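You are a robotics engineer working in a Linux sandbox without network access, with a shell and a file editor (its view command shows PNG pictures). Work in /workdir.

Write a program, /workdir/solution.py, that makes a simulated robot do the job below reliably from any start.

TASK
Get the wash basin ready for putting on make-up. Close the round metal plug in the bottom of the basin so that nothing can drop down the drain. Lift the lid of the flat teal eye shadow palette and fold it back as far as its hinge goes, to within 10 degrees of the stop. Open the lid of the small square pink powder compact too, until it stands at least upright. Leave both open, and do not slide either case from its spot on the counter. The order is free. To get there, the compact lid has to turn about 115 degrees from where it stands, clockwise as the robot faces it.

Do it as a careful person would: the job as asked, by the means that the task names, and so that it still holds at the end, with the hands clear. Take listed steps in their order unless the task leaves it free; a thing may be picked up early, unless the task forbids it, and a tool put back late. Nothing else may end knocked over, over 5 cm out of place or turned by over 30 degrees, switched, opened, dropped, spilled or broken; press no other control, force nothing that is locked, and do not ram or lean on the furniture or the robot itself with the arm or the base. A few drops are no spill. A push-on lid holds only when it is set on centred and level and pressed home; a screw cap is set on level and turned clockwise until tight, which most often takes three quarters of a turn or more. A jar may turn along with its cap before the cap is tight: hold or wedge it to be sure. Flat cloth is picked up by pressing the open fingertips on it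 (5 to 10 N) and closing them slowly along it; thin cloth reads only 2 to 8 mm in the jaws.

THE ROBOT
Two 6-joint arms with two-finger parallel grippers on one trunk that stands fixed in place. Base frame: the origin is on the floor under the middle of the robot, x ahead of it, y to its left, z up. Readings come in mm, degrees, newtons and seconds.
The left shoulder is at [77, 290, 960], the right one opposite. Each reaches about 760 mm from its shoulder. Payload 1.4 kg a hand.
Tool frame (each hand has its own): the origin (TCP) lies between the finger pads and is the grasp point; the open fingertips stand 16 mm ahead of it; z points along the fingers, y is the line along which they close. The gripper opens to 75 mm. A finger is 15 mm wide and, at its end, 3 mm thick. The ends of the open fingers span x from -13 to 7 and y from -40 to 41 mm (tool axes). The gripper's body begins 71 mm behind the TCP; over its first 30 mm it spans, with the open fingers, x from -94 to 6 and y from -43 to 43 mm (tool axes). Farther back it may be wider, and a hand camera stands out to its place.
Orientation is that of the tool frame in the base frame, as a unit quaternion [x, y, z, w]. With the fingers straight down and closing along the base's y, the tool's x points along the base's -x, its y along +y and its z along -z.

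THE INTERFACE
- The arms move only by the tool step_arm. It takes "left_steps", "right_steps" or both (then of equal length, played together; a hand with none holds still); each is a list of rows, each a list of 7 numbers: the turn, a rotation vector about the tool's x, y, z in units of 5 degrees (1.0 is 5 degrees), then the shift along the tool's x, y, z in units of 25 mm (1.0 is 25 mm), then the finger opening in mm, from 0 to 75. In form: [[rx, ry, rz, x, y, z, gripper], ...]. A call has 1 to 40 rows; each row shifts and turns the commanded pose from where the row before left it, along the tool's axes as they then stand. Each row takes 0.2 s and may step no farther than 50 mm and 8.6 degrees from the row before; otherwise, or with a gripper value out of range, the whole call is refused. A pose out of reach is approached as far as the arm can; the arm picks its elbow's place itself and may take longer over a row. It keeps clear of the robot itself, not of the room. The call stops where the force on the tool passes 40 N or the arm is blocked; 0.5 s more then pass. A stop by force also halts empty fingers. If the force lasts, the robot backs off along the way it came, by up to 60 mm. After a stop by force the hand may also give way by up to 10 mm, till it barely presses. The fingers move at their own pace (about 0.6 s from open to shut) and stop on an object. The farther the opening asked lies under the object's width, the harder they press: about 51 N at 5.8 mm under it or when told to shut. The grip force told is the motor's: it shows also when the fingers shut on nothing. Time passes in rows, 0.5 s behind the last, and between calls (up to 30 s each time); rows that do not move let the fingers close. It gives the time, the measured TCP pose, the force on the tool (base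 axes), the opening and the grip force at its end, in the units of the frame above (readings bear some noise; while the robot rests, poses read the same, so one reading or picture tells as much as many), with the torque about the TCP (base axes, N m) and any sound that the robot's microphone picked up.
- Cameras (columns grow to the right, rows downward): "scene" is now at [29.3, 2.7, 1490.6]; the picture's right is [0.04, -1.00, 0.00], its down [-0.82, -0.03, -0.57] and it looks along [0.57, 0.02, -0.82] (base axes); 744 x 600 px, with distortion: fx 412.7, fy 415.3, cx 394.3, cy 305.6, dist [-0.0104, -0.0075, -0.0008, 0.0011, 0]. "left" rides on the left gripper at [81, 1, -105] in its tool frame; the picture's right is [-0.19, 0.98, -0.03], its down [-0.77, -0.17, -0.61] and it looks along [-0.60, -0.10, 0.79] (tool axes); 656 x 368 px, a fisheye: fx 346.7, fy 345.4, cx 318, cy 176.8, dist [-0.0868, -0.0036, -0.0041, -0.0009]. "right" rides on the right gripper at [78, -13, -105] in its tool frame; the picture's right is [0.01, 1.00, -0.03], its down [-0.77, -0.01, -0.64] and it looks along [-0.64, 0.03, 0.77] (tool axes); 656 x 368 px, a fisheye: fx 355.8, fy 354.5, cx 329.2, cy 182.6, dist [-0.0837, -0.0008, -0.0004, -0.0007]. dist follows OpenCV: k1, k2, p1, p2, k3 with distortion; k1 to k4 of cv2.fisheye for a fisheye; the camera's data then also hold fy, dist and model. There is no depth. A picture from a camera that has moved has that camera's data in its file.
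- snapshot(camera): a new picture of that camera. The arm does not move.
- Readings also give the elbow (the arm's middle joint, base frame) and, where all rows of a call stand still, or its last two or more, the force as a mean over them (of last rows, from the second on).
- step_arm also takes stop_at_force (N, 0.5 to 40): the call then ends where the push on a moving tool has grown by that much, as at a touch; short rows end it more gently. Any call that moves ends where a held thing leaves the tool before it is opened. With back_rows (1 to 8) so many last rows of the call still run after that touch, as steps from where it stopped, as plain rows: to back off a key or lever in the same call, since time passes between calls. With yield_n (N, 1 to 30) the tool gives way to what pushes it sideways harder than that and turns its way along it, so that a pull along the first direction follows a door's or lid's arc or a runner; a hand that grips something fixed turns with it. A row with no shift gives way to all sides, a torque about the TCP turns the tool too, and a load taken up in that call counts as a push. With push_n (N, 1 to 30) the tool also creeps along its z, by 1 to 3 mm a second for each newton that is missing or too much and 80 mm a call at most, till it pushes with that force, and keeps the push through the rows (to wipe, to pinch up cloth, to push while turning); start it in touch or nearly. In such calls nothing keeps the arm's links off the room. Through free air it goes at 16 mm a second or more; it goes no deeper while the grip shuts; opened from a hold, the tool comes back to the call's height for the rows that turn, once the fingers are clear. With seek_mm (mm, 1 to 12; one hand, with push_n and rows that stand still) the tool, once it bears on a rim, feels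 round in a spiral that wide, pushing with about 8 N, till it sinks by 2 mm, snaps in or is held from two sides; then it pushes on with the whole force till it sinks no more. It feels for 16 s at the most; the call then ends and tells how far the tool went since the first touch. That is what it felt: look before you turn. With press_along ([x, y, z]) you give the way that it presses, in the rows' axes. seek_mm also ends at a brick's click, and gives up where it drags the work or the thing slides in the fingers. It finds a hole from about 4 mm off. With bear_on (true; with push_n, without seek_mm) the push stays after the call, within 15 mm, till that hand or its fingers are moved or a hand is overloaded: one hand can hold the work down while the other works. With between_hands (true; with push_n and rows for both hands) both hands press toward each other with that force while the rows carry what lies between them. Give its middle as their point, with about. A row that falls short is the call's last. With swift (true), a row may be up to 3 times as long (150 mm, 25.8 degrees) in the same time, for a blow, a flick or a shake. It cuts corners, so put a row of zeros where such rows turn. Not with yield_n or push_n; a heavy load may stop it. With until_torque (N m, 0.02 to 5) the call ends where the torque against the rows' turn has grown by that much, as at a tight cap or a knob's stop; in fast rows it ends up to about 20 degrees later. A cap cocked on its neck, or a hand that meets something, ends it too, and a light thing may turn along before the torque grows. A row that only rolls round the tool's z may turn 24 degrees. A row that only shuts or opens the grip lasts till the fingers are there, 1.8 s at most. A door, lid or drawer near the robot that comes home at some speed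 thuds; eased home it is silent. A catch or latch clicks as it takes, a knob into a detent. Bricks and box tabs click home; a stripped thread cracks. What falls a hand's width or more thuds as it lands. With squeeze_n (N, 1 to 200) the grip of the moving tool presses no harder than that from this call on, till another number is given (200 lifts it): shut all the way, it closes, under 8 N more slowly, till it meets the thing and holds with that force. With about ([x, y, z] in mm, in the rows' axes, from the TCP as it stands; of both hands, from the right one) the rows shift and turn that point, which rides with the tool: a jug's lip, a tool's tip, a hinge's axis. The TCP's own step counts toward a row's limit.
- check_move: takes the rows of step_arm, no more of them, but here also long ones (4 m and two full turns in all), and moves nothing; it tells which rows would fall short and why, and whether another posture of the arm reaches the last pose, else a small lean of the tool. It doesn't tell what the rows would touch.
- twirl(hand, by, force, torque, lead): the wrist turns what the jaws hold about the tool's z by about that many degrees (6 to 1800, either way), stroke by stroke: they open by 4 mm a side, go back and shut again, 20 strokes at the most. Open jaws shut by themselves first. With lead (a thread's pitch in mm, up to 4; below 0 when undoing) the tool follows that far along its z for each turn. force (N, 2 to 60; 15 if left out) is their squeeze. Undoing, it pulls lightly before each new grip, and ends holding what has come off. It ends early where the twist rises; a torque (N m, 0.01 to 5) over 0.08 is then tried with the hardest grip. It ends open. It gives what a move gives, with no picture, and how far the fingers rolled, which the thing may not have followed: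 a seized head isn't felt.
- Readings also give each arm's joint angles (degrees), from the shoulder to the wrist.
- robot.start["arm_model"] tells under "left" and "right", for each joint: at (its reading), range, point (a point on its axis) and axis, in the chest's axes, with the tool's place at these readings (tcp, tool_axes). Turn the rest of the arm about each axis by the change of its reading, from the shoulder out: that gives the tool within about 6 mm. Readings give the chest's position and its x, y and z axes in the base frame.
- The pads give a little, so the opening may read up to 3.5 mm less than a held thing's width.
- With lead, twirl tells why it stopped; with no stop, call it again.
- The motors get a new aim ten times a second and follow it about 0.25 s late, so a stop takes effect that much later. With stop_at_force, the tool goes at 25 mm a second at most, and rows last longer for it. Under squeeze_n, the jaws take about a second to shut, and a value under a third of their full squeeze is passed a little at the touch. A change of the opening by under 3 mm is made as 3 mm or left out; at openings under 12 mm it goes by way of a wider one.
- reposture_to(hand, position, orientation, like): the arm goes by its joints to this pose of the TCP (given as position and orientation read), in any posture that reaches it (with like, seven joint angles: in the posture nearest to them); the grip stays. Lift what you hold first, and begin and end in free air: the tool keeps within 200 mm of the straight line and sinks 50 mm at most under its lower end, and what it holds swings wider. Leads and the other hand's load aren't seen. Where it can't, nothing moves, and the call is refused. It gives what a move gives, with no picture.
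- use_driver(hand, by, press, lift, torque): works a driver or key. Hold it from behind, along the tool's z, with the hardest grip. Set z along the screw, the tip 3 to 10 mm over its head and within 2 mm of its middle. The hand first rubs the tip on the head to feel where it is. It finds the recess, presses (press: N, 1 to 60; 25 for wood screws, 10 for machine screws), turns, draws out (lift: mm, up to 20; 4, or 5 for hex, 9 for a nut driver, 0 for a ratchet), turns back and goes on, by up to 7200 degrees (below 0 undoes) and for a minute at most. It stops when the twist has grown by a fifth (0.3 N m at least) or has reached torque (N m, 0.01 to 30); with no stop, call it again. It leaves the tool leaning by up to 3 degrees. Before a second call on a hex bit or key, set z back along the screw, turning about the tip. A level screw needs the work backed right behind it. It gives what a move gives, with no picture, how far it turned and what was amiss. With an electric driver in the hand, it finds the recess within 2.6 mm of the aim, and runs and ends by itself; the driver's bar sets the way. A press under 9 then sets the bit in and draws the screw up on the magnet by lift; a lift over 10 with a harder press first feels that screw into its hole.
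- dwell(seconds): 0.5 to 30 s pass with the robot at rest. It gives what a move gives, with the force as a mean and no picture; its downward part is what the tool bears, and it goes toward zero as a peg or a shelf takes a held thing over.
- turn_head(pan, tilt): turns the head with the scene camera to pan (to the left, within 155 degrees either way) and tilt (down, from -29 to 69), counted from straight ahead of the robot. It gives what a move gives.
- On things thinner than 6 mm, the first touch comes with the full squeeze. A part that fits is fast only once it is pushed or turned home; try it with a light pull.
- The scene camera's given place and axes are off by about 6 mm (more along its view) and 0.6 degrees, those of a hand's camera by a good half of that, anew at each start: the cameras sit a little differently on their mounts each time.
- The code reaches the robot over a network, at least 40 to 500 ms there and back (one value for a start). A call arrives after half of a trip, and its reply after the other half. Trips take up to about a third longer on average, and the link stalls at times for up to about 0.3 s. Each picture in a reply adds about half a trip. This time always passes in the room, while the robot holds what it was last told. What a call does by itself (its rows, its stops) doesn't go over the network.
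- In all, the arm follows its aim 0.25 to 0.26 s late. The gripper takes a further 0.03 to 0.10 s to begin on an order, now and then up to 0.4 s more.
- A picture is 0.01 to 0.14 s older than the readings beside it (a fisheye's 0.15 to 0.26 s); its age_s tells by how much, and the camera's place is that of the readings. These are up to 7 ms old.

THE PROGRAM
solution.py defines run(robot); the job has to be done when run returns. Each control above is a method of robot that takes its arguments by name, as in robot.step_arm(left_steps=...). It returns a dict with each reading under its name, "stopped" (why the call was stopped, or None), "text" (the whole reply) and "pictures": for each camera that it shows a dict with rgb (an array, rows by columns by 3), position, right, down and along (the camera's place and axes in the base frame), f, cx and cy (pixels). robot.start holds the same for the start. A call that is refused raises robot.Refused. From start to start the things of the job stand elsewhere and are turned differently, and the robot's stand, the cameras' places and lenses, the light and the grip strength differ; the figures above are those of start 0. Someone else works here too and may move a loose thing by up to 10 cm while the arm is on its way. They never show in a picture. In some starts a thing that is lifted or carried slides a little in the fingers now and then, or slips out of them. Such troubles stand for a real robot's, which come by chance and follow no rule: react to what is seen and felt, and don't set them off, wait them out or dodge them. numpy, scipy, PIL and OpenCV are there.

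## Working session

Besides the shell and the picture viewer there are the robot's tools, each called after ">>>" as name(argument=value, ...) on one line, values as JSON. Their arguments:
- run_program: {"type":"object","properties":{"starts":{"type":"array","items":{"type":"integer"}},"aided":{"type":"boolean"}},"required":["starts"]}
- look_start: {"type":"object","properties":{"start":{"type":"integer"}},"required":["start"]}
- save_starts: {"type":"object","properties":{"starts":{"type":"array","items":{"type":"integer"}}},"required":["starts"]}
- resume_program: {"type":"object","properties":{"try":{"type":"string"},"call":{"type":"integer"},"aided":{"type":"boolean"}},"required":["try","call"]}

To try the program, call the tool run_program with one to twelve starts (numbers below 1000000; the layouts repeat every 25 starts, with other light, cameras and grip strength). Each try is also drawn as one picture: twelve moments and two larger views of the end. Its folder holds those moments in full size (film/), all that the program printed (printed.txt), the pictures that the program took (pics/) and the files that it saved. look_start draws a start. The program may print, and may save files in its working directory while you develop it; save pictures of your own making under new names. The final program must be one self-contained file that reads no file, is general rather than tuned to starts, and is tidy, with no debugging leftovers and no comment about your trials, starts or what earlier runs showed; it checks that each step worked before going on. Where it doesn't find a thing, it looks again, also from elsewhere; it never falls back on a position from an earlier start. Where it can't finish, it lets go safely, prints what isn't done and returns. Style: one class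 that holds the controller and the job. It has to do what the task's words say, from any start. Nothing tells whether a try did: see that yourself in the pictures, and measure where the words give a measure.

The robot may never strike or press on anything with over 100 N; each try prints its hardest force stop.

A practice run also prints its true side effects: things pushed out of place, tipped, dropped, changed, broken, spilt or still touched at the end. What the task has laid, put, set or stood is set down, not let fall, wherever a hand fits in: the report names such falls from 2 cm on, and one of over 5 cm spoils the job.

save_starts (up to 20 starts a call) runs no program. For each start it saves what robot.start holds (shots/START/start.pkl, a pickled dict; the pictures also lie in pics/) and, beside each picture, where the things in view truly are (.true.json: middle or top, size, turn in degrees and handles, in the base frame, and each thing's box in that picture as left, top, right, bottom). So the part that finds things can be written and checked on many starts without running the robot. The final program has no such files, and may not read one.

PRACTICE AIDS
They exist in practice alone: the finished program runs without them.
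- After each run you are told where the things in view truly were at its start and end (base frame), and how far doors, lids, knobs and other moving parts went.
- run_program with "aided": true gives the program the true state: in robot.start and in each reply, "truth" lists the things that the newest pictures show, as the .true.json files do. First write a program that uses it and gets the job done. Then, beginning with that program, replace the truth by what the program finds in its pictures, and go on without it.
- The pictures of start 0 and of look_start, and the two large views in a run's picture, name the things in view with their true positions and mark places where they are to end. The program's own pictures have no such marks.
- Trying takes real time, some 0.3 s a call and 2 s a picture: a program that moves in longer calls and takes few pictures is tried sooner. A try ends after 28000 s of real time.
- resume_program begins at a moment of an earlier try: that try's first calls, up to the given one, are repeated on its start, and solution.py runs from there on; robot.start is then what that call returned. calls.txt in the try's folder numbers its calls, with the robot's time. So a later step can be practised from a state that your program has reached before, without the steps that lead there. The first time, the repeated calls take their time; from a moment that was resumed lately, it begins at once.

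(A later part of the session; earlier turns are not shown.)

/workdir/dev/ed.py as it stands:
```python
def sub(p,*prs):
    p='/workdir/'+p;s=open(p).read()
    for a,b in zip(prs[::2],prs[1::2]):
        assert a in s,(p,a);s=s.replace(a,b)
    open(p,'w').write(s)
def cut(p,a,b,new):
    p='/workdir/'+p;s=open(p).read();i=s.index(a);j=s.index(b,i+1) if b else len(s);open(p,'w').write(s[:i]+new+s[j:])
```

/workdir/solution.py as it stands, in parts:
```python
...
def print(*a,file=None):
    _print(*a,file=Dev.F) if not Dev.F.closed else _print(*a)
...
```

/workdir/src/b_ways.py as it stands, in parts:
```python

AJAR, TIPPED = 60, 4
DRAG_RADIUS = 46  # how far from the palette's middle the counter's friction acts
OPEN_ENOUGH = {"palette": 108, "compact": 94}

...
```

>>> run_program(starts=[3,4,5,11,12,16,17,18,19,20,21,22], aided=true)

```text
start 3: the program ran to its end; ended at 67 s after 42 calls; force stops 0; side effects: none; picture: runs/076_start3/film.png
truly, at the start (base frame, mm): basin stopper middle [691.0, -33.0, 695.0], slid to 14.0 (shut 0.0, open 14.0); compact lid middle [635.0, 243.0, 810.0], turned to -0.0 degrees (shut 0.0, open 115.0); compact lid middle [493.0, -217.0, 809.0], turned to -0.0 degrees (shut 0.0, open 115.0); powder compact middle [494.0, -217.0, 799.0], turned -104.0 degrees; bathroom light switch middle [436.0, 309.0, 1198.0], turned to 50.0 degrees (shut 0.0, open 50.0); fan switch middle [488.0, 307.0, 1188.0], turned to -0.0 degrees (shut 0.0, open 50.0); tip-out tray middle [491.0, 15.0, 660.0], turned to -0.0 degrees (shut 0.0, open 40.0); eye shadow palette middle [636.0, 243.0, 800.0], turned -82.0 degrees
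truly, at the end (base frame, mm): basin stopper middle [691.0, -33.0, 681.0], slid to 0.0 (shut 0.0, open 14.0); compact lid middle [635.0, 243.0, 810.0], turned to -0.0 degrees (shut 0.0, open 115.0); compact lid middle [493.0, -217.0, 809.0], turned to -0.0 degrees (shut 0.0, open 115.0); bathroom light switch middle [436.0, 309.0, 1198.0], turned to 50.0 degrees (shut 0.0, open 50.0); fan switch middle [488.0, 307.0, 1188.0], turned to -0.0 degrees (shut 0.0, open 50.0)
truly, parts that move: basin stopper slides from 0 (shut) to 14 (open) mm: 14 at the start, -0 to 14 on the way, 0 at the end; compact lid turns from 0 (shut) to 115 (open) degrees: -0 at the start, -0 to -0 on the way, -0 at the end; compact lid turns from 0 (shut) to 115 (open) degrees: -0 at the start, -0 to -0 on the way, -0 at the end; bathroom light switch turns from 0 (shut) to 50 (open) degrees: 50 at the start, 50 to 50 on the way, 50 at the end; fan switch turns from 0 (shut) to 50 (open) degrees: -0 at the start, -0 to -0 on the way, -0 at the end; tip-out tray turns from 0 (shut) to 40 (open) degrees: -0 at the start, -0 to -0 on the way, -0 at the end; compact lid turns from 0 (shut) to 115 (open) degrees: -0 at the start, -0 to -0 on the way, -0 at the end; hot basin tap turns from 0 (shut) to 120 (open) degrees: 0 at the start, 0 to 0 on the way, 0 at the end

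start 4: the program ran to its end; ended at 66 s after 44 calls; force stops 0; side effects: none; picture: runs/076_start4/film.png
truly, at the start (base frame, mm): basin stopper middle [586.0, -1.0, 710.0], slid to 14.0 (shut 0.0, open 14.0); compact lid middle [631.0, 307.0, 824.0], turned to -0.0 degrees (shut 0.0, open 115.0); compact lid middle [320.0, -63.0, 822.0], turned to -0.0 degrees (shut 0.0, open 115.0); body lotion pump middle [171.0, -654.0, 954.0], slid to -0.0 (shut 0.0, open 12.0); framed picture middle [230.0, -708.0, 930.0], turned -130.0 degrees; body lotion bottle middle [179.0, -653.0, 849.0], turned -142.0 degrees; sprayer trigger middle [316.0, -438.0, 695.0], turned to -0.0 degrees (shut 0.0, open 9.0); bidet sprayer middle [349.0, -453.0, 674.0], turned 140.0 degrees; flush lever middle [193.0, -456.0, 695.0], turned to -0.0 degrees (shut 0.0, open 32.0); bath soap box middle [573.0, -279.0, 1065.0], turned -130.0 degrees; soap pump middle [527.0, -197.0, 982.0], slid to -0.0 (shut 0.0, open 12.0); soap bottle middle [524.0, -204.0, 885.0], turned -150.0 degrees; powder compact middle [320.0, -62.0, 813.0], turned -5.0 degrees; tip-out tray middle [458.0, 160.0, 675.0], turned to -0.0 degrees (shut 0.0, open 40.0); tank lid middle [166.0, -664.0, 748.0], turned 140.0 degrees; eye shadow palette middle [631.0, 307.0, 814.0], turned 149.0 degrees
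truly, at the end (base frame, mm): basin stopper middle [586.0, -1.0, 696.0], slid to 0.0 (shut 0.0, open 14.0); compact lid middle [631.0, 307.0, 824.0], turned to -0.0 degrees (shut 0.0, open 115.0); compact lid middle [320.0, -63.0, 822.0], turned to -0.0 degrees (shut 0.0, open 115.0); bathroom light switch middle [594.0, 426.0, 1212.0], turned to 50.0 degrees (shut 0.0, open 50.0); toothbrush middle [656.0, -214.0, 1140.0], turned -40.0 degrees; fan switch middle [634.0, 392.0, 1203.0], turned to -0.0 degrees (shut 0.0, open 50.0); bath soap box middle [573.0, -279.0, 1065.0], turned -130.0 degrees; small rubber duck middle [609.0, -221.0, 1068.0], turned -160.0 degrees; right mirror door middle [533.0, -259.0, 1738.0], slid to 0.0 (shut 0.0, open 225.0); soap pump middle [527.0, -197.0, 982.0], slid to -0.0 (shut 0.0, open 12.0)
truly, parts that move: basin stopper slides from 0 (shut) to 14 (open) mm: 14 at the start, -0 to 14 on the way, 0 at the end; compact lid turns from 0 (shut) to 115 (open) degrees: -0 at the start, -0 to -0 on the way, -0 at the end; compact lid turns from 0 (shut) to 115 (open) degrees: -0 at the start, -0 to -0 on the way, -0 at the end; body lotion pump slides from 0 (shut) to 12 (open) mm: -0 at the start, -0 to -0 on the way, -0 at the end; sprayer trigger turns from 0 (shut) to 9 (open) degrees: -0 at the start, -0 to -0 on the way, -0 at the end; flush lever turns from 0 (shut) to 32 (open) degrees: -0 at the start, -0 to -0 on the way, -0 at the end; soap pump slides from 0 (shut) to 12 (open) mm: -0 at the start, -0 to -0 on the way, -0 at the end; tip-out tray turns from 0 (shut) to 40 (open) degrees: -0 at the start, -0 to -0 on the way, -0 at the end

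start 5: the program ran to its end; ended at 89 s after 46 calls; force stops 0; side effects: none; picture: runs/076_start5/film.png
truly, at the start (base frame, mm): basin stopper middle [613.0, -42.0, 701.0], slid to 14.0 (shut 0.0, open 14.0); compact lid middle [751.0, 192.0, 816.0], turned to -0.0 degrees (shut 0.0, open 115.0); compact lid middle [317.0, -76.0, 814.0], turned to -0.0 degrees (shut 0.0, open 115.0); powder compact middle [318.0, -75.0, 805.0], turned -54.0 degrees; tip-out tray middle [492.0, 125.0, 666.0], turned to -0.0 degrees (shut 0.0, open 40.0); soap pump middle [585.0, -295.0, 973.0], slid to -0.0 (shut 0.0, open 12.0); soap bottle middle [579.0, -300.0, 876.0], turned -169.0 degrees; bath soap box middle [588.0, -319.0, 1056.0], turned -133.0 degrees; small rubber duck middle [626.0, -263.0, 1059.0], turned -163.0 degrees
truly, at the end (base frame, mm): basin stopper middle [613.0, -42.0, 687.0], slid to 0.0 (shut 0.0, open 14.0); compact lid middle [751.0, 192.0, 816.0], turned to -0.0 degrees (shut 0.0, open 115.0); compact lid middle [317.0, -76.0, 814.0], turned to -0.0 degrees (shut 0.0, open 115.0); bathroom light switch middle [640.0, 385.0, 1204.0], turned to 50.0 degrees (shut 0.0, open 50.0); toothbrush middle [673.0, -258.0, 1131.0], turned -43.0 degrees; fan switch middle [678.0, 349.0, 1194.0], turned to -0.0 degrees (shut 0.0, open 50.0); bath soap box middle [588.0, -319.0, 1056.0], turned -133.0 degrees; small rubber duck middle [626.0, -263.0, 1059.0], turned -163.0 degrees; right mirror door middle [549.0, -297.0, 1729.0], slid to 0.0 (shut 0.0, open 225.0)
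truly, parts that move: basin stopper slides from 0 (shut) to 14 (open) mm: 14 at the start, -0 to 14 on the way, 0 at the end; compact lid turns from 0 (shut) to 115 (open) degrees: -0 at the start, -0 to -0 on the way, -0 at the end; compact lid turns from 0 (shut) to 115 (open) degrees: -0 at the start, -0 to -0 on the way, -0 at the end; tip-out tray turns from 0 (shut) to 40 (open) degrees: -0 at the start, -0 to -0 on the way, -0 at the end; soap pump slides from 0 (shut) to 12 (open) mm: -0 at the start, -0 to -0 on the way, -0 at the end; bathroom light switch turns from 0 (shut) to 50 (open) degrees: 50 at the start, 50 to 50 on the way, 50 at the end; fan switch turns from 0 (shut) to 50 (open) degrees: -0 at the start, -0 to -0 on the way, -0 at the end; right mirror door slides from 0 (shut) to 225 (open) mm: 0 at the start, 0 to 0 on the way, 0 at the end

start 11: the program ran to its end; ended at 77 s after 45 calls; force stops 0; side effects: none; picture: runs/076_start11/film.png
truly, at the start (base frame, mm): basin stopper middle [495.0, 409.0, 706.0], slid to 14.0 (shut 0.0, open 14.0); compact lid middle [454.0, 684.0, 819.0], turned to -0.0 degrees (shut 0.0, open 115.0); compact lid middle [473.0, 177.0, 818.0], turned to -0.0 degrees (shut 0.0, open 115.0); flush lever middle [522.0, -191.0, 690.0], turned to -0.0 degrees (shut 0.0, open 32.0); body lotion bottle middle [646.0, -344.0, 849.0], turned -99.0 degrees; body lotion pump middle [641.0, -350.0, 953.0], slid to -0.0 (shut 0.0, open 12.0); tank lid middle [644.0, -361.0, 745.0], turned -177.0 degrees; framed picture middle [721.0, -349.0, 929.0], turned -87.0 degrees; sprayer trigger middle [599.0, -94.0, 690.0], turned to -0.0 degrees (shut 0.0, open 9.0); powder compact middle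 [473.0, 176.0, 809.0], turned 108.0 degrees; tip-out tray middle [291.0, 438.0, 670.0], turned to -0.0 degrees (shut 0.0, open 40.0); bidet sprayer middle [630.0, -75.0, 670.0], turned -163.0 degrees; soap pump middle [631.0, 218.0, 978.0], slid to -0.0 (shut 0.0, open 12.0); fan switch middle [260.0, 728.0, 1199.0], turned to -0.0 degrees (shut 0.0, open 50.0); bathroom light switch middle [208.0, 725.0, 1208.0], turned to 50.0 degrees (shut 0.0, open 50.0); small rubber duck middle [663.0, 265.0, 1064.0], turned -117.0 degrees
truly, at the end (base frame, mm): basin stopper middle [495.0, 409.0, 692.0], slid to 0.0 (shut 0.0, open 14.0); compact lid middle [454.0, 684.0, 819.0], turned to -0.0 degrees (shut 0.0, open 115.0); compact lid middle [473.0, 177.0, 818.0], turned to -0.0 degrees (shut 0.0, open 115.0); toothbrush middle [692.0, 302.0, 1135.0], turned 3.0 degrees; small rubber duck middle [663.0, 265.0, 1064.0], turned -117.0 degrees; bath soap box middle [677.0, 198.0, 1060.0], turned -87.0 degrees
truly, parts that move: basin stopper slides from 0 (shut) to 14 (open) mm: 14 at the start, -0 to 14 on the way, 0 at the end; compact lid turns from 0 (shut) to 115 (open) degrees: -0 at the start, -0 to -0 on the way, -0 at the end; compact lid turns from 0 (shut) to 115 (open) degrees: -0 at the start, -0 to -0 on the way, -0 at the end; flush lever turns from 0 (shut) to 32 (open) degrees: -0 at the start, -0 to -0 on the way, -0 at the end; body lotion pump slides from 0 (shut) to 12 (open) mm: -0 at the start, -0 to -0 on the way, -0 at the end; sprayer trigger turns from 0 (shut) to 9 (open) degrees: -0 at the start, -0 to -0 on the way, -0 at the end; tip-out tray turns from 0 (shut) to 40 (open) degrees: -0 at the start, -0 to -0 on the way, -0 at the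 end; soap pump slides from 0 (shut) to 12 (open) mm: -0 at the start, -0 to -0 on the way, -0 at the end

start 12: the program ran to its end; ended at 67 s after 45 calls; force stops 0; side effects: none; picture: runs/076_start12/film.png
truly, at the start (base frame, mm): basin stopper middle [627.0, -5.0, 702.0], slid to 14.0 (shut 0.0, open 14.0); compact lid middle [675.0, 276.0, 815.0], turned to -0.0 degrees (shut 0.0, open 115.0); compact lid middle [433.0, -132.0, 814.0], turned to -0.0 degrees (shut 0.0, open 115.0); powder compact middle [434.0, -132.0, 805.0], turned -71.0 degrees; soap pump middle [600.0, -232.0, 974.0], slid to -0.0 (shut 0.0, open 12.0); soap bottle middle [593.0, -235.0, 877.0], turned 174.0 degrees; bath soap box middle [623.0, -284.0, 1057.0], turned -129.0 degrees; small rubber duck middle [656.0, -225.0, 1060.0], turned -159.0 degrees; tip-out tray middle [494.0, 152.0, 666.0], turned to -0.0 degrees (shut 0.0, open 40.0); eye shadow palette middle [675.0, 276.0, 805.0], turned 27.0 degrees; cold basin tap middle [695.0, -166.0, 848.0], turned to 0.0 degrees (shut 0.0, open 120.0); bathroom light switch middle [623.0, 422.0, 1204.0], turned to 50.0 degrees (shut 0.0, open 50.0); toothbrush middle [703.0, -216.0, 1132.0], turned -39.0 degrees; fan switch middle [664.0, 389.0, 1195.0], turned to -0.0 degrees (shut 0.0, open 50.0); sprayer trigger middle [384.0, -439.0, 686.0], turned to -0.0 degrees (shut 0.0, open 9.0)
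truly, at the end (base frame, mm): basin stopper middle [627.0, -5.0, 688.0], slid to 0.0 (shut 0.0, open 14.0); compact lid middle [675.0, 276.0, 815.0], turned to -0.0 degrees (shut 0.0, open 115.0); compact lid middle [433.0, -132.0, 814.0], turned to -0.0 degrees (shut 0.0, open 115.0); bathroom light switch middle [623.0, 422.0, 1204.0], turned to 50.0 degrees (shut 0.0, open 50.0); bath soap box middle [623.0, -284.0, 1057.0], turned -129.0 degrees; toothbrush middle [703.0, -216.0, 1132.0], turned -39.0 degrees; small rubber duck middle [656.0, -225.0, 1060.0], turned -159.0 degrees; fan switch middle [664.0, 389.0, 1195.0], turned to -0.0 degrees (shut 0.0, open 50.0)
truly, parts that move: basin stopper slides from 0 (shut) to 14 (open) mm: 14 at the start, -0 to 14 on the way, 0 at the end; compact lid turns from 0 (shut) to 115 (open) degrees: -0 at the start, -0 to -0 on the way, -0 at the end; compact lid turns from 0 (shut) to 115 (open) degrees: -0 at the start, -0 to -0 on the way, -0 at the end; soap pump slides from 0 (shut) to 12 (open) mm: -0 at the start, -0 to -0 on the way, -0 at the end; tip-out tray turns from 0 (shut) to 40 (open) degrees: -0 at the start, -0 to -0 on the way, -0 at the end; cold basin tap turns from 0 (shut) to 120 (open) degrees: 0 at the start, 0 to 0 on the way, 0 at the end; bathroom light switch turns from 0 (shut) to 50 (open) degrees: 50 at the start, 50 to 50 on the way, 50 at the end; fan switch turns from 0 (shut) to 50 (open) degrees: -0 at the start, -0 to -0 on the way, -0 at the end

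start 16: the program ran to its end; ended at 76 s after 45 calls; force stops 0; side effects: none; picture: runs/076_start16/film.png
truly, at the start (base frame, mm): basin stopper middle [576.0, -60.0, 710.0], slid to 14.0 (shut 0.0, open 14.0); compact lid middle [758.0, 151.0, 823.0], turned to -0.0 degrees (shut 0.0, open 115.0); compact lid middle [348.0, -150.0, 822.0], turned to -0.0 degrees (shut 0.0, open 115.0); powder compact middle [348.0, -149.0, 813.0], turned -12.0 degrees; soap pump middle [550.0, -286.0, 981.0], slid to -0.0 (shut 0.0, open 12.0); soap bottle middle [543.0, -287.0, 884.0], turned 152.0 degrees; bath soap box middle [540.0, -336.0, 1064.0], turned -135.0 degrees; small rubber duck middle [580.0, -281.0, 1067.0], turned -165.0 degrees; tip-out tray middle [461.0, 111.0, 674.0], turned to -0.0 degrees (shut 0.0, open 40.0); cold basin tap middle [625.0, -227.0, 856.0], turned to 0.0 degrees (shut 0.0, open 120.0); toothbrush middle [628.0, -278.0, 1139.0], turned -45.0 degrees; drain lift rod middle [676.0, -200.0, 878.0], slid to -0.0 (shut 0.0, open 20.0); sprayer trigger middle [271.0, -473.0, 694.0], turned to -0.0 degrees (shut 0.0, open 9.0); hot basin tap middle [703.0, -149.0, 856.0], turned to 0.0 degrees (shut 0.0, open 120.0); bathroom light switch middle [619.0, 365.0, 1212.0], turned to 50.0 degrees (shut 0.0, open 50.0)
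truly, at the end (base frame, mm): basin stopper middle [576.0, -60.0, 696.0], slid to 0.0 (shut 0.0, open 14.0); compact lid middle [758.0, 151.0, 823.0], turned to -0.0 degrees (shut 0.0, open 115.0); compact lid middle [348.0, -150.0, 822.0], turned to -0.0 degrees (shut 0.0, open 115.0); bathroom light switch middle [619.0, 365.0, 1212.0], turned to 50.0 degrees (shut 0.0, open 50.0); fan switch middle [656.0, 328.0, 1202.0], turned to -0.0 degrees (shut 0.0, open 50.0); toothbrush middle [628.0, -278.0, 1139.0], turned -45.0 degrees; bath soap box middle [540.0, -336.0, 1064.0], turned -135.0 degrees; small rubber duck middle [580.0, -281.0, 1067.0], turned -165.0 degrees; right mirror door middle [502.0, -313.0, 1737.0], slid to 0.0 (shut 0.0, open 225.0)
truly, parts that move: basin stopper slides from 0 (shut) to 14 (open) mm: 14 at the start, -0 to 14 on the way, 0 at the end; compact lid turns from 0 (shut) to 115 (open) degrees: -0 at the start, -0 to -0 on the way, -0 at the end; compact lid turns from 0 (shut) to 115 (open) degrees: -0 at the start, -0 to -0 on the way, -0 at the end; soap pump slides from 0 (shut) to 12 (open) mm: -0 at the start, -0 to -0 on the way, -0 at the end; tip-out tray turns from 0 (shut) to 40 (open) degrees: -0 at the start, -0 to -0 on the way, -0 at the end; cold basin tap turns from 0 (shut) to 120 (open) degrees: 0 at the start, 0 to 0 on the way, 0 at the end; drain lift rod slides from 0 (shut) to 20 (open) mm: -0 at the start, -0 to 20 on the way, 20 at the end; sprayer trigger turns from 0 (shut) to 9 (open) degrees: -0 at the start, -0 to -0 on the way, -0 at the end

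start 17: the program ran to its end; ended at 75 s after 45 calls; force stops 0; side effects: none; picture: runs/076_start17/film.png
truly, at the start (base frame, mm): basin stopper middle [489.0, 391.0, 705.0], slid to 14.0 (shut 0.0, open 14.0); compact lid middle [364.0, 652.0, 817.0], turned to -0.0 degrees (shut 0.0, open 115.0); compact lid middle [334.0, 196.0, 818.0], turned to -0.0 degrees (shut 0.0, open 115.0); powder compact middle [335.0, 196.0, 808.0], turned -96.0 degrees; tip-out tray middle [285.0, 423.0, 669.0], turned to -0.0 degrees (shut 0.0, open 40.0); eye shadow palette middle [364.0, 652.0, 808.0], turned -118.0 degrees; hot basin tap middle [641.0, 424.0, 851.0], turned to 0.0 degrees (shut 0.0, open 120.0); cold basin tap middle [644.0, 314.0, 851.0], turned to 0.0 degrees (shut 0.0, open 120.0); drain lift rod middle [660.0, 369.0, 874.0], slid to -0.0 (shut 0.0, open 20.0); small rubber duck middle [654.0, 244.0, 1063.0], turned -118.0 degrees; soap pump middle [639.0, 196.0, 977.0], slid to -0.0 (shut 0.0, open 12.0); fan switch middle [258.0, 714.0, 1198.0], turned to -0.0 degrees (shut 0.0, open 50.0); soap bottle middle [637.0, 188.0, 879.0], turned -131.0 degrees; bathroom light switch middle [207.0, 712.0, 1207.0], turned to 50.0 degrees (shut 0.0, open 50.0); toothbrush middle [684.0, 281.0, 1134.0], turned 2.0 degrees; bath soap box middle [667.0, 177.0, 1059.0], turned -88.0 degrees
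truly, at the end (base frame, mm): basin stopper middle [489.0, 391.0, 691.0], slid to 0.0 (shut 0.0, open 14.0); compact lid middle [364.0, 652.0, 817.0], turned to -0.0 degrees (shut 0.0, open 115.0); compact lid middle [334.0, 196.0, 818.0], turned to -0.0 degrees (shut 0.0, open 115.0); toothbrush middle [684.0, 281.0, 1134.0], turned 2.0 degrees; small rubber duck middle [654.0, 244.0, 1063.0], turned -118.0 degrees; bath soap box middle [667.0, 177.0, 1059.0], turned -88.0 degrees
truly, parts that move: basin stopper slides from 0 (shut) to 14 (open) mm: 14 at the start, -0 to 14 on the way, 0 at the end; compact lid turns from 0 (shut) to 115 (open) degrees: -0 at the start, -0 to -0 on the way, -0 at the end; compact lid turns from 0 (shut) to 115 (open) degrees: -0 at the start, -0 to -0 on the way, -0 at the end; tip-out tray turns from 0 (shut) to 40 (open) degrees: -0 at the start, -0 to -0 on the way, -0 at the end; hot basin tap turns from 0 (shut) to 120 (open) degrees: 0 at the start, 0 to 0 on the way, 0 at the end; cold basin tap turns from 0 (shut) to 120 (open) degrees: 0 at the start, 0 to 0 on the way, 0 at the end; drain lift rod slides from 0 (shut) to 20 (open) mm: -0 at the start, -0 to 20 on the way, 20 at the end; soap pump slides from 0 (shut) to 12 (open) mm: -0 at the start, -0 to -0 on the way, -0 at the end

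start 18: the program ran to its end; ended at 72 s after 47 calls; force stops 0; side effects: none; picture: runs/076_start18/film.png
truly, at the start (base frame, mm): basin stopper middle [552.0, -23.0, 710.0], slid to 14.0 (shut 0.0, open 14.0); compact lid middle [314.0, -96.0, 822.0], turned to -0.0 degrees (shut 0.0, open 115.0); powder compact middle [315.0, -96.0, 813.0], turned -102.0 degrees; soap pump middle [468.0, -222.0, 982.0], slid to -0.0 (shut 0.0, open 12.0); soap bottle middle [462.0, -226.0, 885.0], turned -173.0 degrees; bath soap box middle [507.0, -298.0, 1065.0], turned -137.0 degrees; small rubber duck middle [548.0, -244.0, 1068.0], turned -167.0 degrees; tip-out tray middle [444.0, 152.0, 674.0], turned to -0.0 degrees (shut 0.0, open 40.0); toothbrush middle [596.0, -243.0, 1140.0], turned -47.0 degrees; cold basin tap middle [595.0, -192.0, 856.0], turned to 0.0 degrees (shut 0.0, open 120.0)
truly, at the end (base frame, mm): basin stopper middle [552.0, -23.0, 696.0], slid to -0.0 (shut 0.0, open 14.0); compact lid middle [758.0, 135.0, 825.0], turned to -0.0 degrees (shut 0.0, open 115.0); compact lid middle [314.0, -96.0, 822.0], turned to -0.0 degrees (shut 0.0, open 115.0); toothbrush middle [596.0, -243.0, 1140.0], turned -47.0 degrees; bath soap box middle [507.0, -298.0, 1065.0], turned -137.0 degrees; small rubber duck middle [548.0, -244.0, 1068.0], turned -167.0 degrees; bathroom light switch middle [611.0, 400.0, 1212.0], turned to 50.0 degrees (shut 0.0, open 50.0); soap pump middle [468.0, -222.0, 982.0], slid to -0.0 (shut 0.0, open 12.0); fan switch middle [646.0, 362.0, 1203.0], turned to -0.0 degrees (shut 0.0, open 50.0); right mirror door middle [469.0, -273.0, 1738.0], slid to 0.0 (shut 0.0, open 225.0)
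truly, parts that move: basin stopper slides from 0 (shut) to 14 (open) mm: 14 at the start, -0 to 14 on the way, -0 at the end; compact lid turns from 0 (shut) to 115 (open) degrees: -0 at the start, -0 to -0 on the way, -0 at the end; soap pump slides from 0 (shut) to 12 (open) mm: -0 at the start, -0 to -0 on the way, -0 at the end; tip-out tray turns from 0 (shut) to 40 (open) degrees: -0 at the start, -0 to -0 on the way, -0 at the end; cold basin tap turns from 0 (shut) to 120 (open) degrees: 0 at the start, 0 to 0 on the way, 0 at the end; bathroom light switch turns from 0 (shut) to 50 (open) degrees: 50 at the start, 50 to 50 on the way, 50 at the end; fan switch turns from 0 (shut) to 50 (open) degrees: -0 at the start, -0 to -0 on the way, -0 at the end; compact lid turns from 0 (shut) to 115 (open) degrees: -0 at the start, -0 to -0 on the way, -0 at the end

start 19: the program ran to its end; ended at 82 s after 46 calls; force stops 0; side effects: none; picture: runs/076_start19/film.png
truly, at the start (base frame, mm): basin stopper middle [610.0, -15.0, 696.0], slid to 14.0 (shut 0.0, open 14.0); compact lid middle [673.0, 304.0, 809.0], turned to -0.0 degrees (shut 0.0, open 115.0); compact lid middle [383.0, -98.0, 808.0], turned to -0.0 degrees (shut 0.0, open 115.0); body lotion pump middle [166.0, -585.0, 939.0], slid to -0.0 (shut 0.0, open 12.0); body lotion bottle middle [172.0, -591.0, 834.0], turned 166.0 degrees; framed picture middle [189.0, -686.0, 915.0], turned -136.0 degrees; bath soap box middle [571.0, -291.0, 1050.0], turned -136.0 degrees; soap pump middle [528.0, -220.0, 968.0], slid to -0.0 (shut 0.0, open 12.0); powder compact middle [383.0, -97.0, 799.0], turned 43.0 degrees; sprayer trigger middle [300.0, -425.0, 680.0],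 turned to -0.0 degrees (shut 0.0, open 9.0); bidet sprayer middle [331.0, -443.0, 660.0], turned 134.0 degrees; soap bottle middle [525.0, -227.0, 870.0], turned -141.0 degrees; flush lever middle [176.0, -431.0, 680.0], turned to -0.0 degrees (shut 0.0, open 32.0); small rubber duck middle [612.0, -237.0, 1054.0], turned -166.0 degrees; tip-out tray middle [497.0, 157.0, 660.0], turned to -0.0 degrees (shut 0.0, open 40.0); tank lid middle [129.0, -635.0, 733.0], turned 134.0 degrees
truly, at the end (base frame, mm): basin stopper middle [610.0, -15.0, 682.0], slid to 0.0 (shut 0.0, open 14.0); compact lid middle [673.0, 304.0, 809.0], turned to -0.0 degrees (shut 0.0, open 115.0); compact lid middle [383.0, -98.0, 808.0], turned to -0.0 degrees (shut 0.0, open 115.0); toothbrush middle [659.0, -234.0, 1125.0], turned -46.0 degrees; bath soap box middle [571.0, -291.0, 1050.0], turned -136.0 degrees; small rubber duck middle [612.0, -237.0, 1054.0], turned -166.0 degrees; bathroom light switch middle [658.0, 409.0, 1198.0], turned to 50.0 degrees (shut 0.0, open 50.0); fan switch middle [694.0, 372.0, 1189.0], turned to -0.0 degrees (shut 0.0, open 50.0); right mirror door middle [533.0, -268.0, 1723.0], slid to 0.0 (shut 0.0, open 225.0); soap pump middle [528.0, -220.0, 968.0], slid to -0.0 (shut 0.0, open 12.0)
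truly, parts that move: basin stopper slides from 0 (shut) to 14 (open) mm: 14 at the start, -0 to 14 on the way, 0 at the end; compact lid turns from 0 (shut) to 115 (open) degrees: -0 at the start, -0 to -0 on the way, -0 at the end; compact lid turns from 0 (shut) to 115 (open) degrees: -0 at the start, -0 to -0 on the way, -0 at the end; body lotion pump slides from 0 (shut) to 12 (open) mm: -0 at the start, -0 to -0 on the way, -0 at the end; soap pump slides from 0 (shut) to 12 (open) mm: -0 at the start, -0 to -0 on the way, -0 at the end; sprayer trigger turns from 0 (shut) to 9 (open) degrees: -0 at the start, -0 to -0 on the way, -0 at the end; flush lever turns from 0 (shut) to 32 (open) degrees: -0 at the start, -0 to -0 on the way, -0 at the end; tip-out tray turns from 0 (shut) to 40 (open) degrees: -0 at the start, -0 to -0 on the way, -0 at the end

start 20: the program ran to its end; ended at 75 s after 44 calls; force stops 0; side effects: none; picture: runs/076_start20/film.png
truly, at the start (base frame, mm): basin stopper middle [558.0, -75.0, 695.0], slid to 14.0 (shut 0.0, open 14.0); compact lid middle [651.0, 222.0, 808.0], turned to -0.0 degrees (shut 0.0, open 115.0); compact lid middle [282.0, -99.0, 806.0], turned to -0.0 degrees (shut 0.0, open 115.0); bath soap box middle [509.0, -349.0, 1049.0], turned -138.0 degrees; soap pump middle [473.0, -282.0, 967.0], slid to -0.0 (shut 0.0, open 12.0); soap bottle middle [467.0, -286.0, 869.0], turned -173.0 degrees; small rubber duck middle [551.0, -296.0, 1053.0], turned -168.0 degrees; sprayer trigger middle [232.0, -472.0, 679.0], turned to -0.0 degrees (shut 0.0, open 9.0); framed picture middle [111.0, -728.0, 915.0], turned -138.0 degrees; bidet sprayer middle [263.0, -492.0, 659.0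], turned 132.0 degrees; body lotion bottle middle [68.0, -667.0, 834.0], turned -150.0 degrees; flush lever middle [108.0, -474.0, 679.0], turned to -0.0 degrees (shut 0.0, open 32.0); tip-out tray middle [452.0, 101.0, 659.0], turned to -0.0 degrees (shut 0.0, open 40.0); eye shadow palette middle [651.0, 222.0, 798.0], turned 173.0 degrees; powder compact middle [282.0, -100.0, 797.0], turned 129.0 degrees; toothbrush middle [599.0, -296.0, 1124.0], turned -48.0 degrees
truly, at the end (base frame, mm): basin stopper middle [558.0, -75.0, 681.0], slid to -0.0 (shut 0.0, open 14.0); compact lid middle [651.0, 222.0, 808.0], turned to -0.0 degrees (shut 0.0, open 115.0); compact lid middle [282.0, -99.0, 806.0], turned to -0.0 degrees (shut 0.0, open 115.0); bathroom light switch middle [623.0, 347.0, 1197.0], turned to 50.0 degrees (shut 0.0, open 50.0); fan switch middle [658.0, 308.0, 1188.0], turned to -0.0 degrees (shut 0.0, open 50.0); toothbrush middle [599.0, -296.0, 1124.0], turned -48.0 degrees; bath soap box middle [509.0, -349.0, 1049.0], turned -138.0 degrees; right mirror door middle [471.0, -324.0, 1722.0], slid to 0.0 (shut 0.0, open 225.0); small rubber duck middle [551.0, -296.0, 1053.0], turned -168.0 degrees; soap pump middle [473.0, -282.0, 967.0], slid to -0.0 (shut 0.0, open 12.0)
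truly, parts that move: basin stopper slides from 0 (shut) to 14 (open) mm: 14 at the start, 0 to 14 on the way, -0 at the end; compact lid turns from 0 (shut) to 115 (open) degrees: -0 at the start, -0 to -0 on the way, -0 at the end; compact lid turns from 0 (shut) to 115 (open) degrees: -0 at the start, -0 to -0 on the way, -0 at the end; soap pump slides from 0 (shut) to 12 (open) mm: -0 at the start, -0 to -0 on the way, -0 at the end; sprayer trigger turns from 0 (shut) to 9 (open) degrees: -0 at the start, -0 to -0 on the way, -0 at the end; flush lever turns from 0 (shut) to 32 (open) degrees: -0 at the start, -0 to -0 on the way, -0 at the end; tip-out tray turns from 0 (shut) to 40 (open) degrees: -0 at the start, -0 to -0 on the way, -0 at the end; bathroom light switch turns from 0 (shut) to 50 (open) degrees: 50 at the start, 50 to 50 on the way, 50 at the end

start 21: the program ran to its end; ended at 67 s after 45 calls; force stops 0; side effects: none; picture: runs/076_start21/film.png
truly, at the start (base frame, mm): basin stopper middle [555.0, 357.0, 699.0], slid to 14.0 (shut 0.0, open 14.0); compact lid middle [491.0, 619.0, 813.0], turned to -0.0 degrees (shut 0.0, open 115.0); compact lid middle [351.0, 160.0, 811.0], turned to -0.0 degrees (shut 0.0, open 115.0); powder compact middle [350.0, 160.0, 802.0], turned 10.0 degrees; tip-out tray middle [358.0, 416.0, 663.0], turned to -0.0 degrees (shut 0.0, open 40.0); soap pump middle [660.0, 174.0, 971.0], slid to -0.0 (shut 0.0, open 12.0); soap bottle middle [659.0, 166.0, 874.0], turned -125.0 degrees; eye shadow palette middle [491.0, 618.0, 804.0], turned 122.0 degrees
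truly, at the end (base frame, mm): basin stopper middle [555.0, 357.0, 685.0], slid to 0.0 (shut 0.0, open 14.0); compact lid middle [491.0, 619.0, 813.0], turned to -0.0 degrees (shut 0.0, open 115.0); compact lid middle [351.0, 160.0, 811.0], turned to -0.0 degrees (shut 0.0, open 115.0)
truly, parts that move: basin stopper slides from 0 (shut) to 14 (open) mm: 14 at the start, -0 to 14 on the way, 0 at the end; compact lid turns from 0 (shut) to 115 (open) degrees: -0 at the start, -0 to -0 on the way, -0 at the end; compact lid turns from 0 (shut) to 115 (open) degrees: -0 at the start, -0 to -0 on the way, -0 at the end; tip-out tray turns from 0 (shut) to 40 (open) degrees: -0 at the start, -0 to -0 on the way, -0 at the end; soap pump slides from 0 (shut) to 12 (open) mm: -0 at the start, -0 to -0 on the way, -0 at the end; body lotion pump slides from 0 (shut) to 12 (open) mm: -0 at the start, -0 to -0 on the way, -0 at the end; hot basin tap turns from 0 (shut) to 120 (open) degrees: 0 at the start, 0 to 0 on the way, 0 at the end; cold basin tap turns from 0 (shut) to 120 (open) degrees: 0 at the start, 0 to 0 on the way, 0 at the end

start 22: the program ran to its end; ended at 75 s after 45 calls; force stops 0; side effects: none; picture: runs/076_start22/film.png
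truly, at the start (base frame, mm): basin stopper middle [503.0, 380.0, 700.0], slid to 14.0 (shut 0.0, open 14.0); compact lid middle [483.0, 661.0, 813.0], turned to -0.0 degrees (shut 0.0, open 115.0); compact lid middle [385.0, 144.0, 813.0], turned to -0.0 degrees (shut 0.0, open 115.0); body lotion pump middle [582.0, -389.0, 943.0], slid to -0.0 (shut 0.0, open 12.0); body lotion bottle middle [587.0, -384.0, 838.0], turned -104.0 degrees; flush lever middle [476.0, -220.0, 684.0], turned to -0.0 degrees (shut 0.0, open 32.0); tank lid middle [584.0, -401.0, 737.0], turned 178.0 degrees; framed picture middle [662.0, -396.0, 919.0], turned -92.0 degrees; sprayer trigger middle [562.0, -131.0, 684.0], turned to -0.0 degrees (shut 0.0, open 9.0); tip-out tray middle [303.0, 427.0, 664.0], turned to -0.0 degrees (shut 0.0, open 40.0); bidet sprayer middle [597.0, -122.0, 664.0], turned 178.0 degrees; powder compact middle [386.0, 143.0, 803.0], turned -124.0 degrees; eye shadow palette middle [483.0, 661.0, 803.0], turned -171.0 degrees; fan switch middle [297.0, 718.0, 1192.0], turned to -0.0 degrees (shut 0.0, open 50.0); hot basin tap middle [657.0, 401.0, 846.0], turned to 0.0 degrees (shut 0.0, open 120.0); bathroom light switch middle [245.0, 720.0, 1202.0], turned to 50.0 degrees (shut 0.0, open 50.0)
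truly, at the end (base frame, mm): basin stopper middle [503.0, 380.0, 686.0], slid to -0.0 (shut 0.0, open 14.0); compact lid middle [483.0, 661.0, 813.0], turned to -0.0 degrees (shut 0.0, open 115.0); compact lid middle [385.0, 144.0, 813.0], turned to -0.0 degrees (shut 0.0, open 115.0); toothbrush middle [690.0, 256.0, 1129.0], turned -2.0 degrees; small rubber duck middle [657.0, 221.0, 1057.0], turned -122.0 degrees; bath soap box middle [666.0, 154.0, 1054.0], turned -92.0 degrees
truly, parts that move: basin stopper slides from 0 (shut) to 14 (open) mm: 14 at the start, -0 to 14 on the way, -0 at the end; compact lid turns from 0 (shut) to 115 (open) degrees: -0 at the start, -0 to -0 on the way, -0 at the end; compact lid turns from 0 (shut) to 115 (open) degrees: -0 at the start, -0 to -0 on the way, -0 at the end; body lotion pump slides from 0 (shut) to 12 (open) mm: -0 at the start, -0 to -0 on the way, -0 at the end; flush lever turns from 0 (shut) to 32 (open) degrees: -0 at the start, -0 to -0 on the way, -0 at the end; sprayer trigger turns from 0 (shut) to 9 (open) degrees: -0 at the start, -0 to -0 on the way, -0 at the end; tip-out tray turns from 0 (shut) to 40 (open) degrees: -0 at the start, -0 to -0 on the way, -0 at the end; fan switch turns from 0 (shut) to 50 (open) degrees: -0 at the start, -0 to -0 on the way, -0 at the end
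```

```bash
cd /workdir; dev/tr 076 | grep -c NameError; dev/tr 076 | grep -c "Trying\|Not done"; python - <<'P'
import sys; sys.path.insert(0,'dev')
from ed import *
sub('src/b_ways.py','''AJAR, TIPPED = 60, 4
''','''AJAR, TIPPED = 60, 4
TIGHT = 73.2  # from this span on, the open jaws go over a case only when they are square to it
''')
P
cat > dev/lint.py <<'P'
import sys,symtable,builtins
src=open(sys.argv[1]).read();t=symtable.symtable(src,'s','exec')
top={s.get_name() for s in t.get_symbols() if s.is_assigned() or s.is_imported() or s.is_namespace()};used=set()
def walk(t):
    for s in t.get_symbols():
        if s.is_referenced() and (s.is_global() or t.get_type()=='module'): used.add(s.get_name())
        if t.get_type()=='function' and s.is_local() and s.is_assigned() and not s.is_referenced() and not s.get_name().startswith('_') and len(sys.argv)>2 and not any(s.get_name() in ids(c) for c in t.get_children()): print('unused local',t.get_name(),s.get_name())
    for c in t.get_children(): walk(c)
def ids(t): return set(t.get_identifiers()).union(*[ids(c) for c in t.get_children()])
walk(t)
print('undefined:',used-top-set(dir(builtins))-{'RESUME','FROM'},'unused:',top-used-{'run'})
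P
sed -i 's|^exit 0|python dev/lint.py solution.py; exit 0|' src/mk; src/mk j6; grep -n "span=0" src/b_ways.py | wc -l; grep -n "press_on" src/*.py
```

```text
12
0
undefined: set() unused: {'time'}
3
src/c_robot.py:114:    def press_on(self, hand, force):
src/e_case.py:96:                self.press_on(hand, case.frame[:3, :3] @ grip.normal * (-6 if self.held else -8))
```

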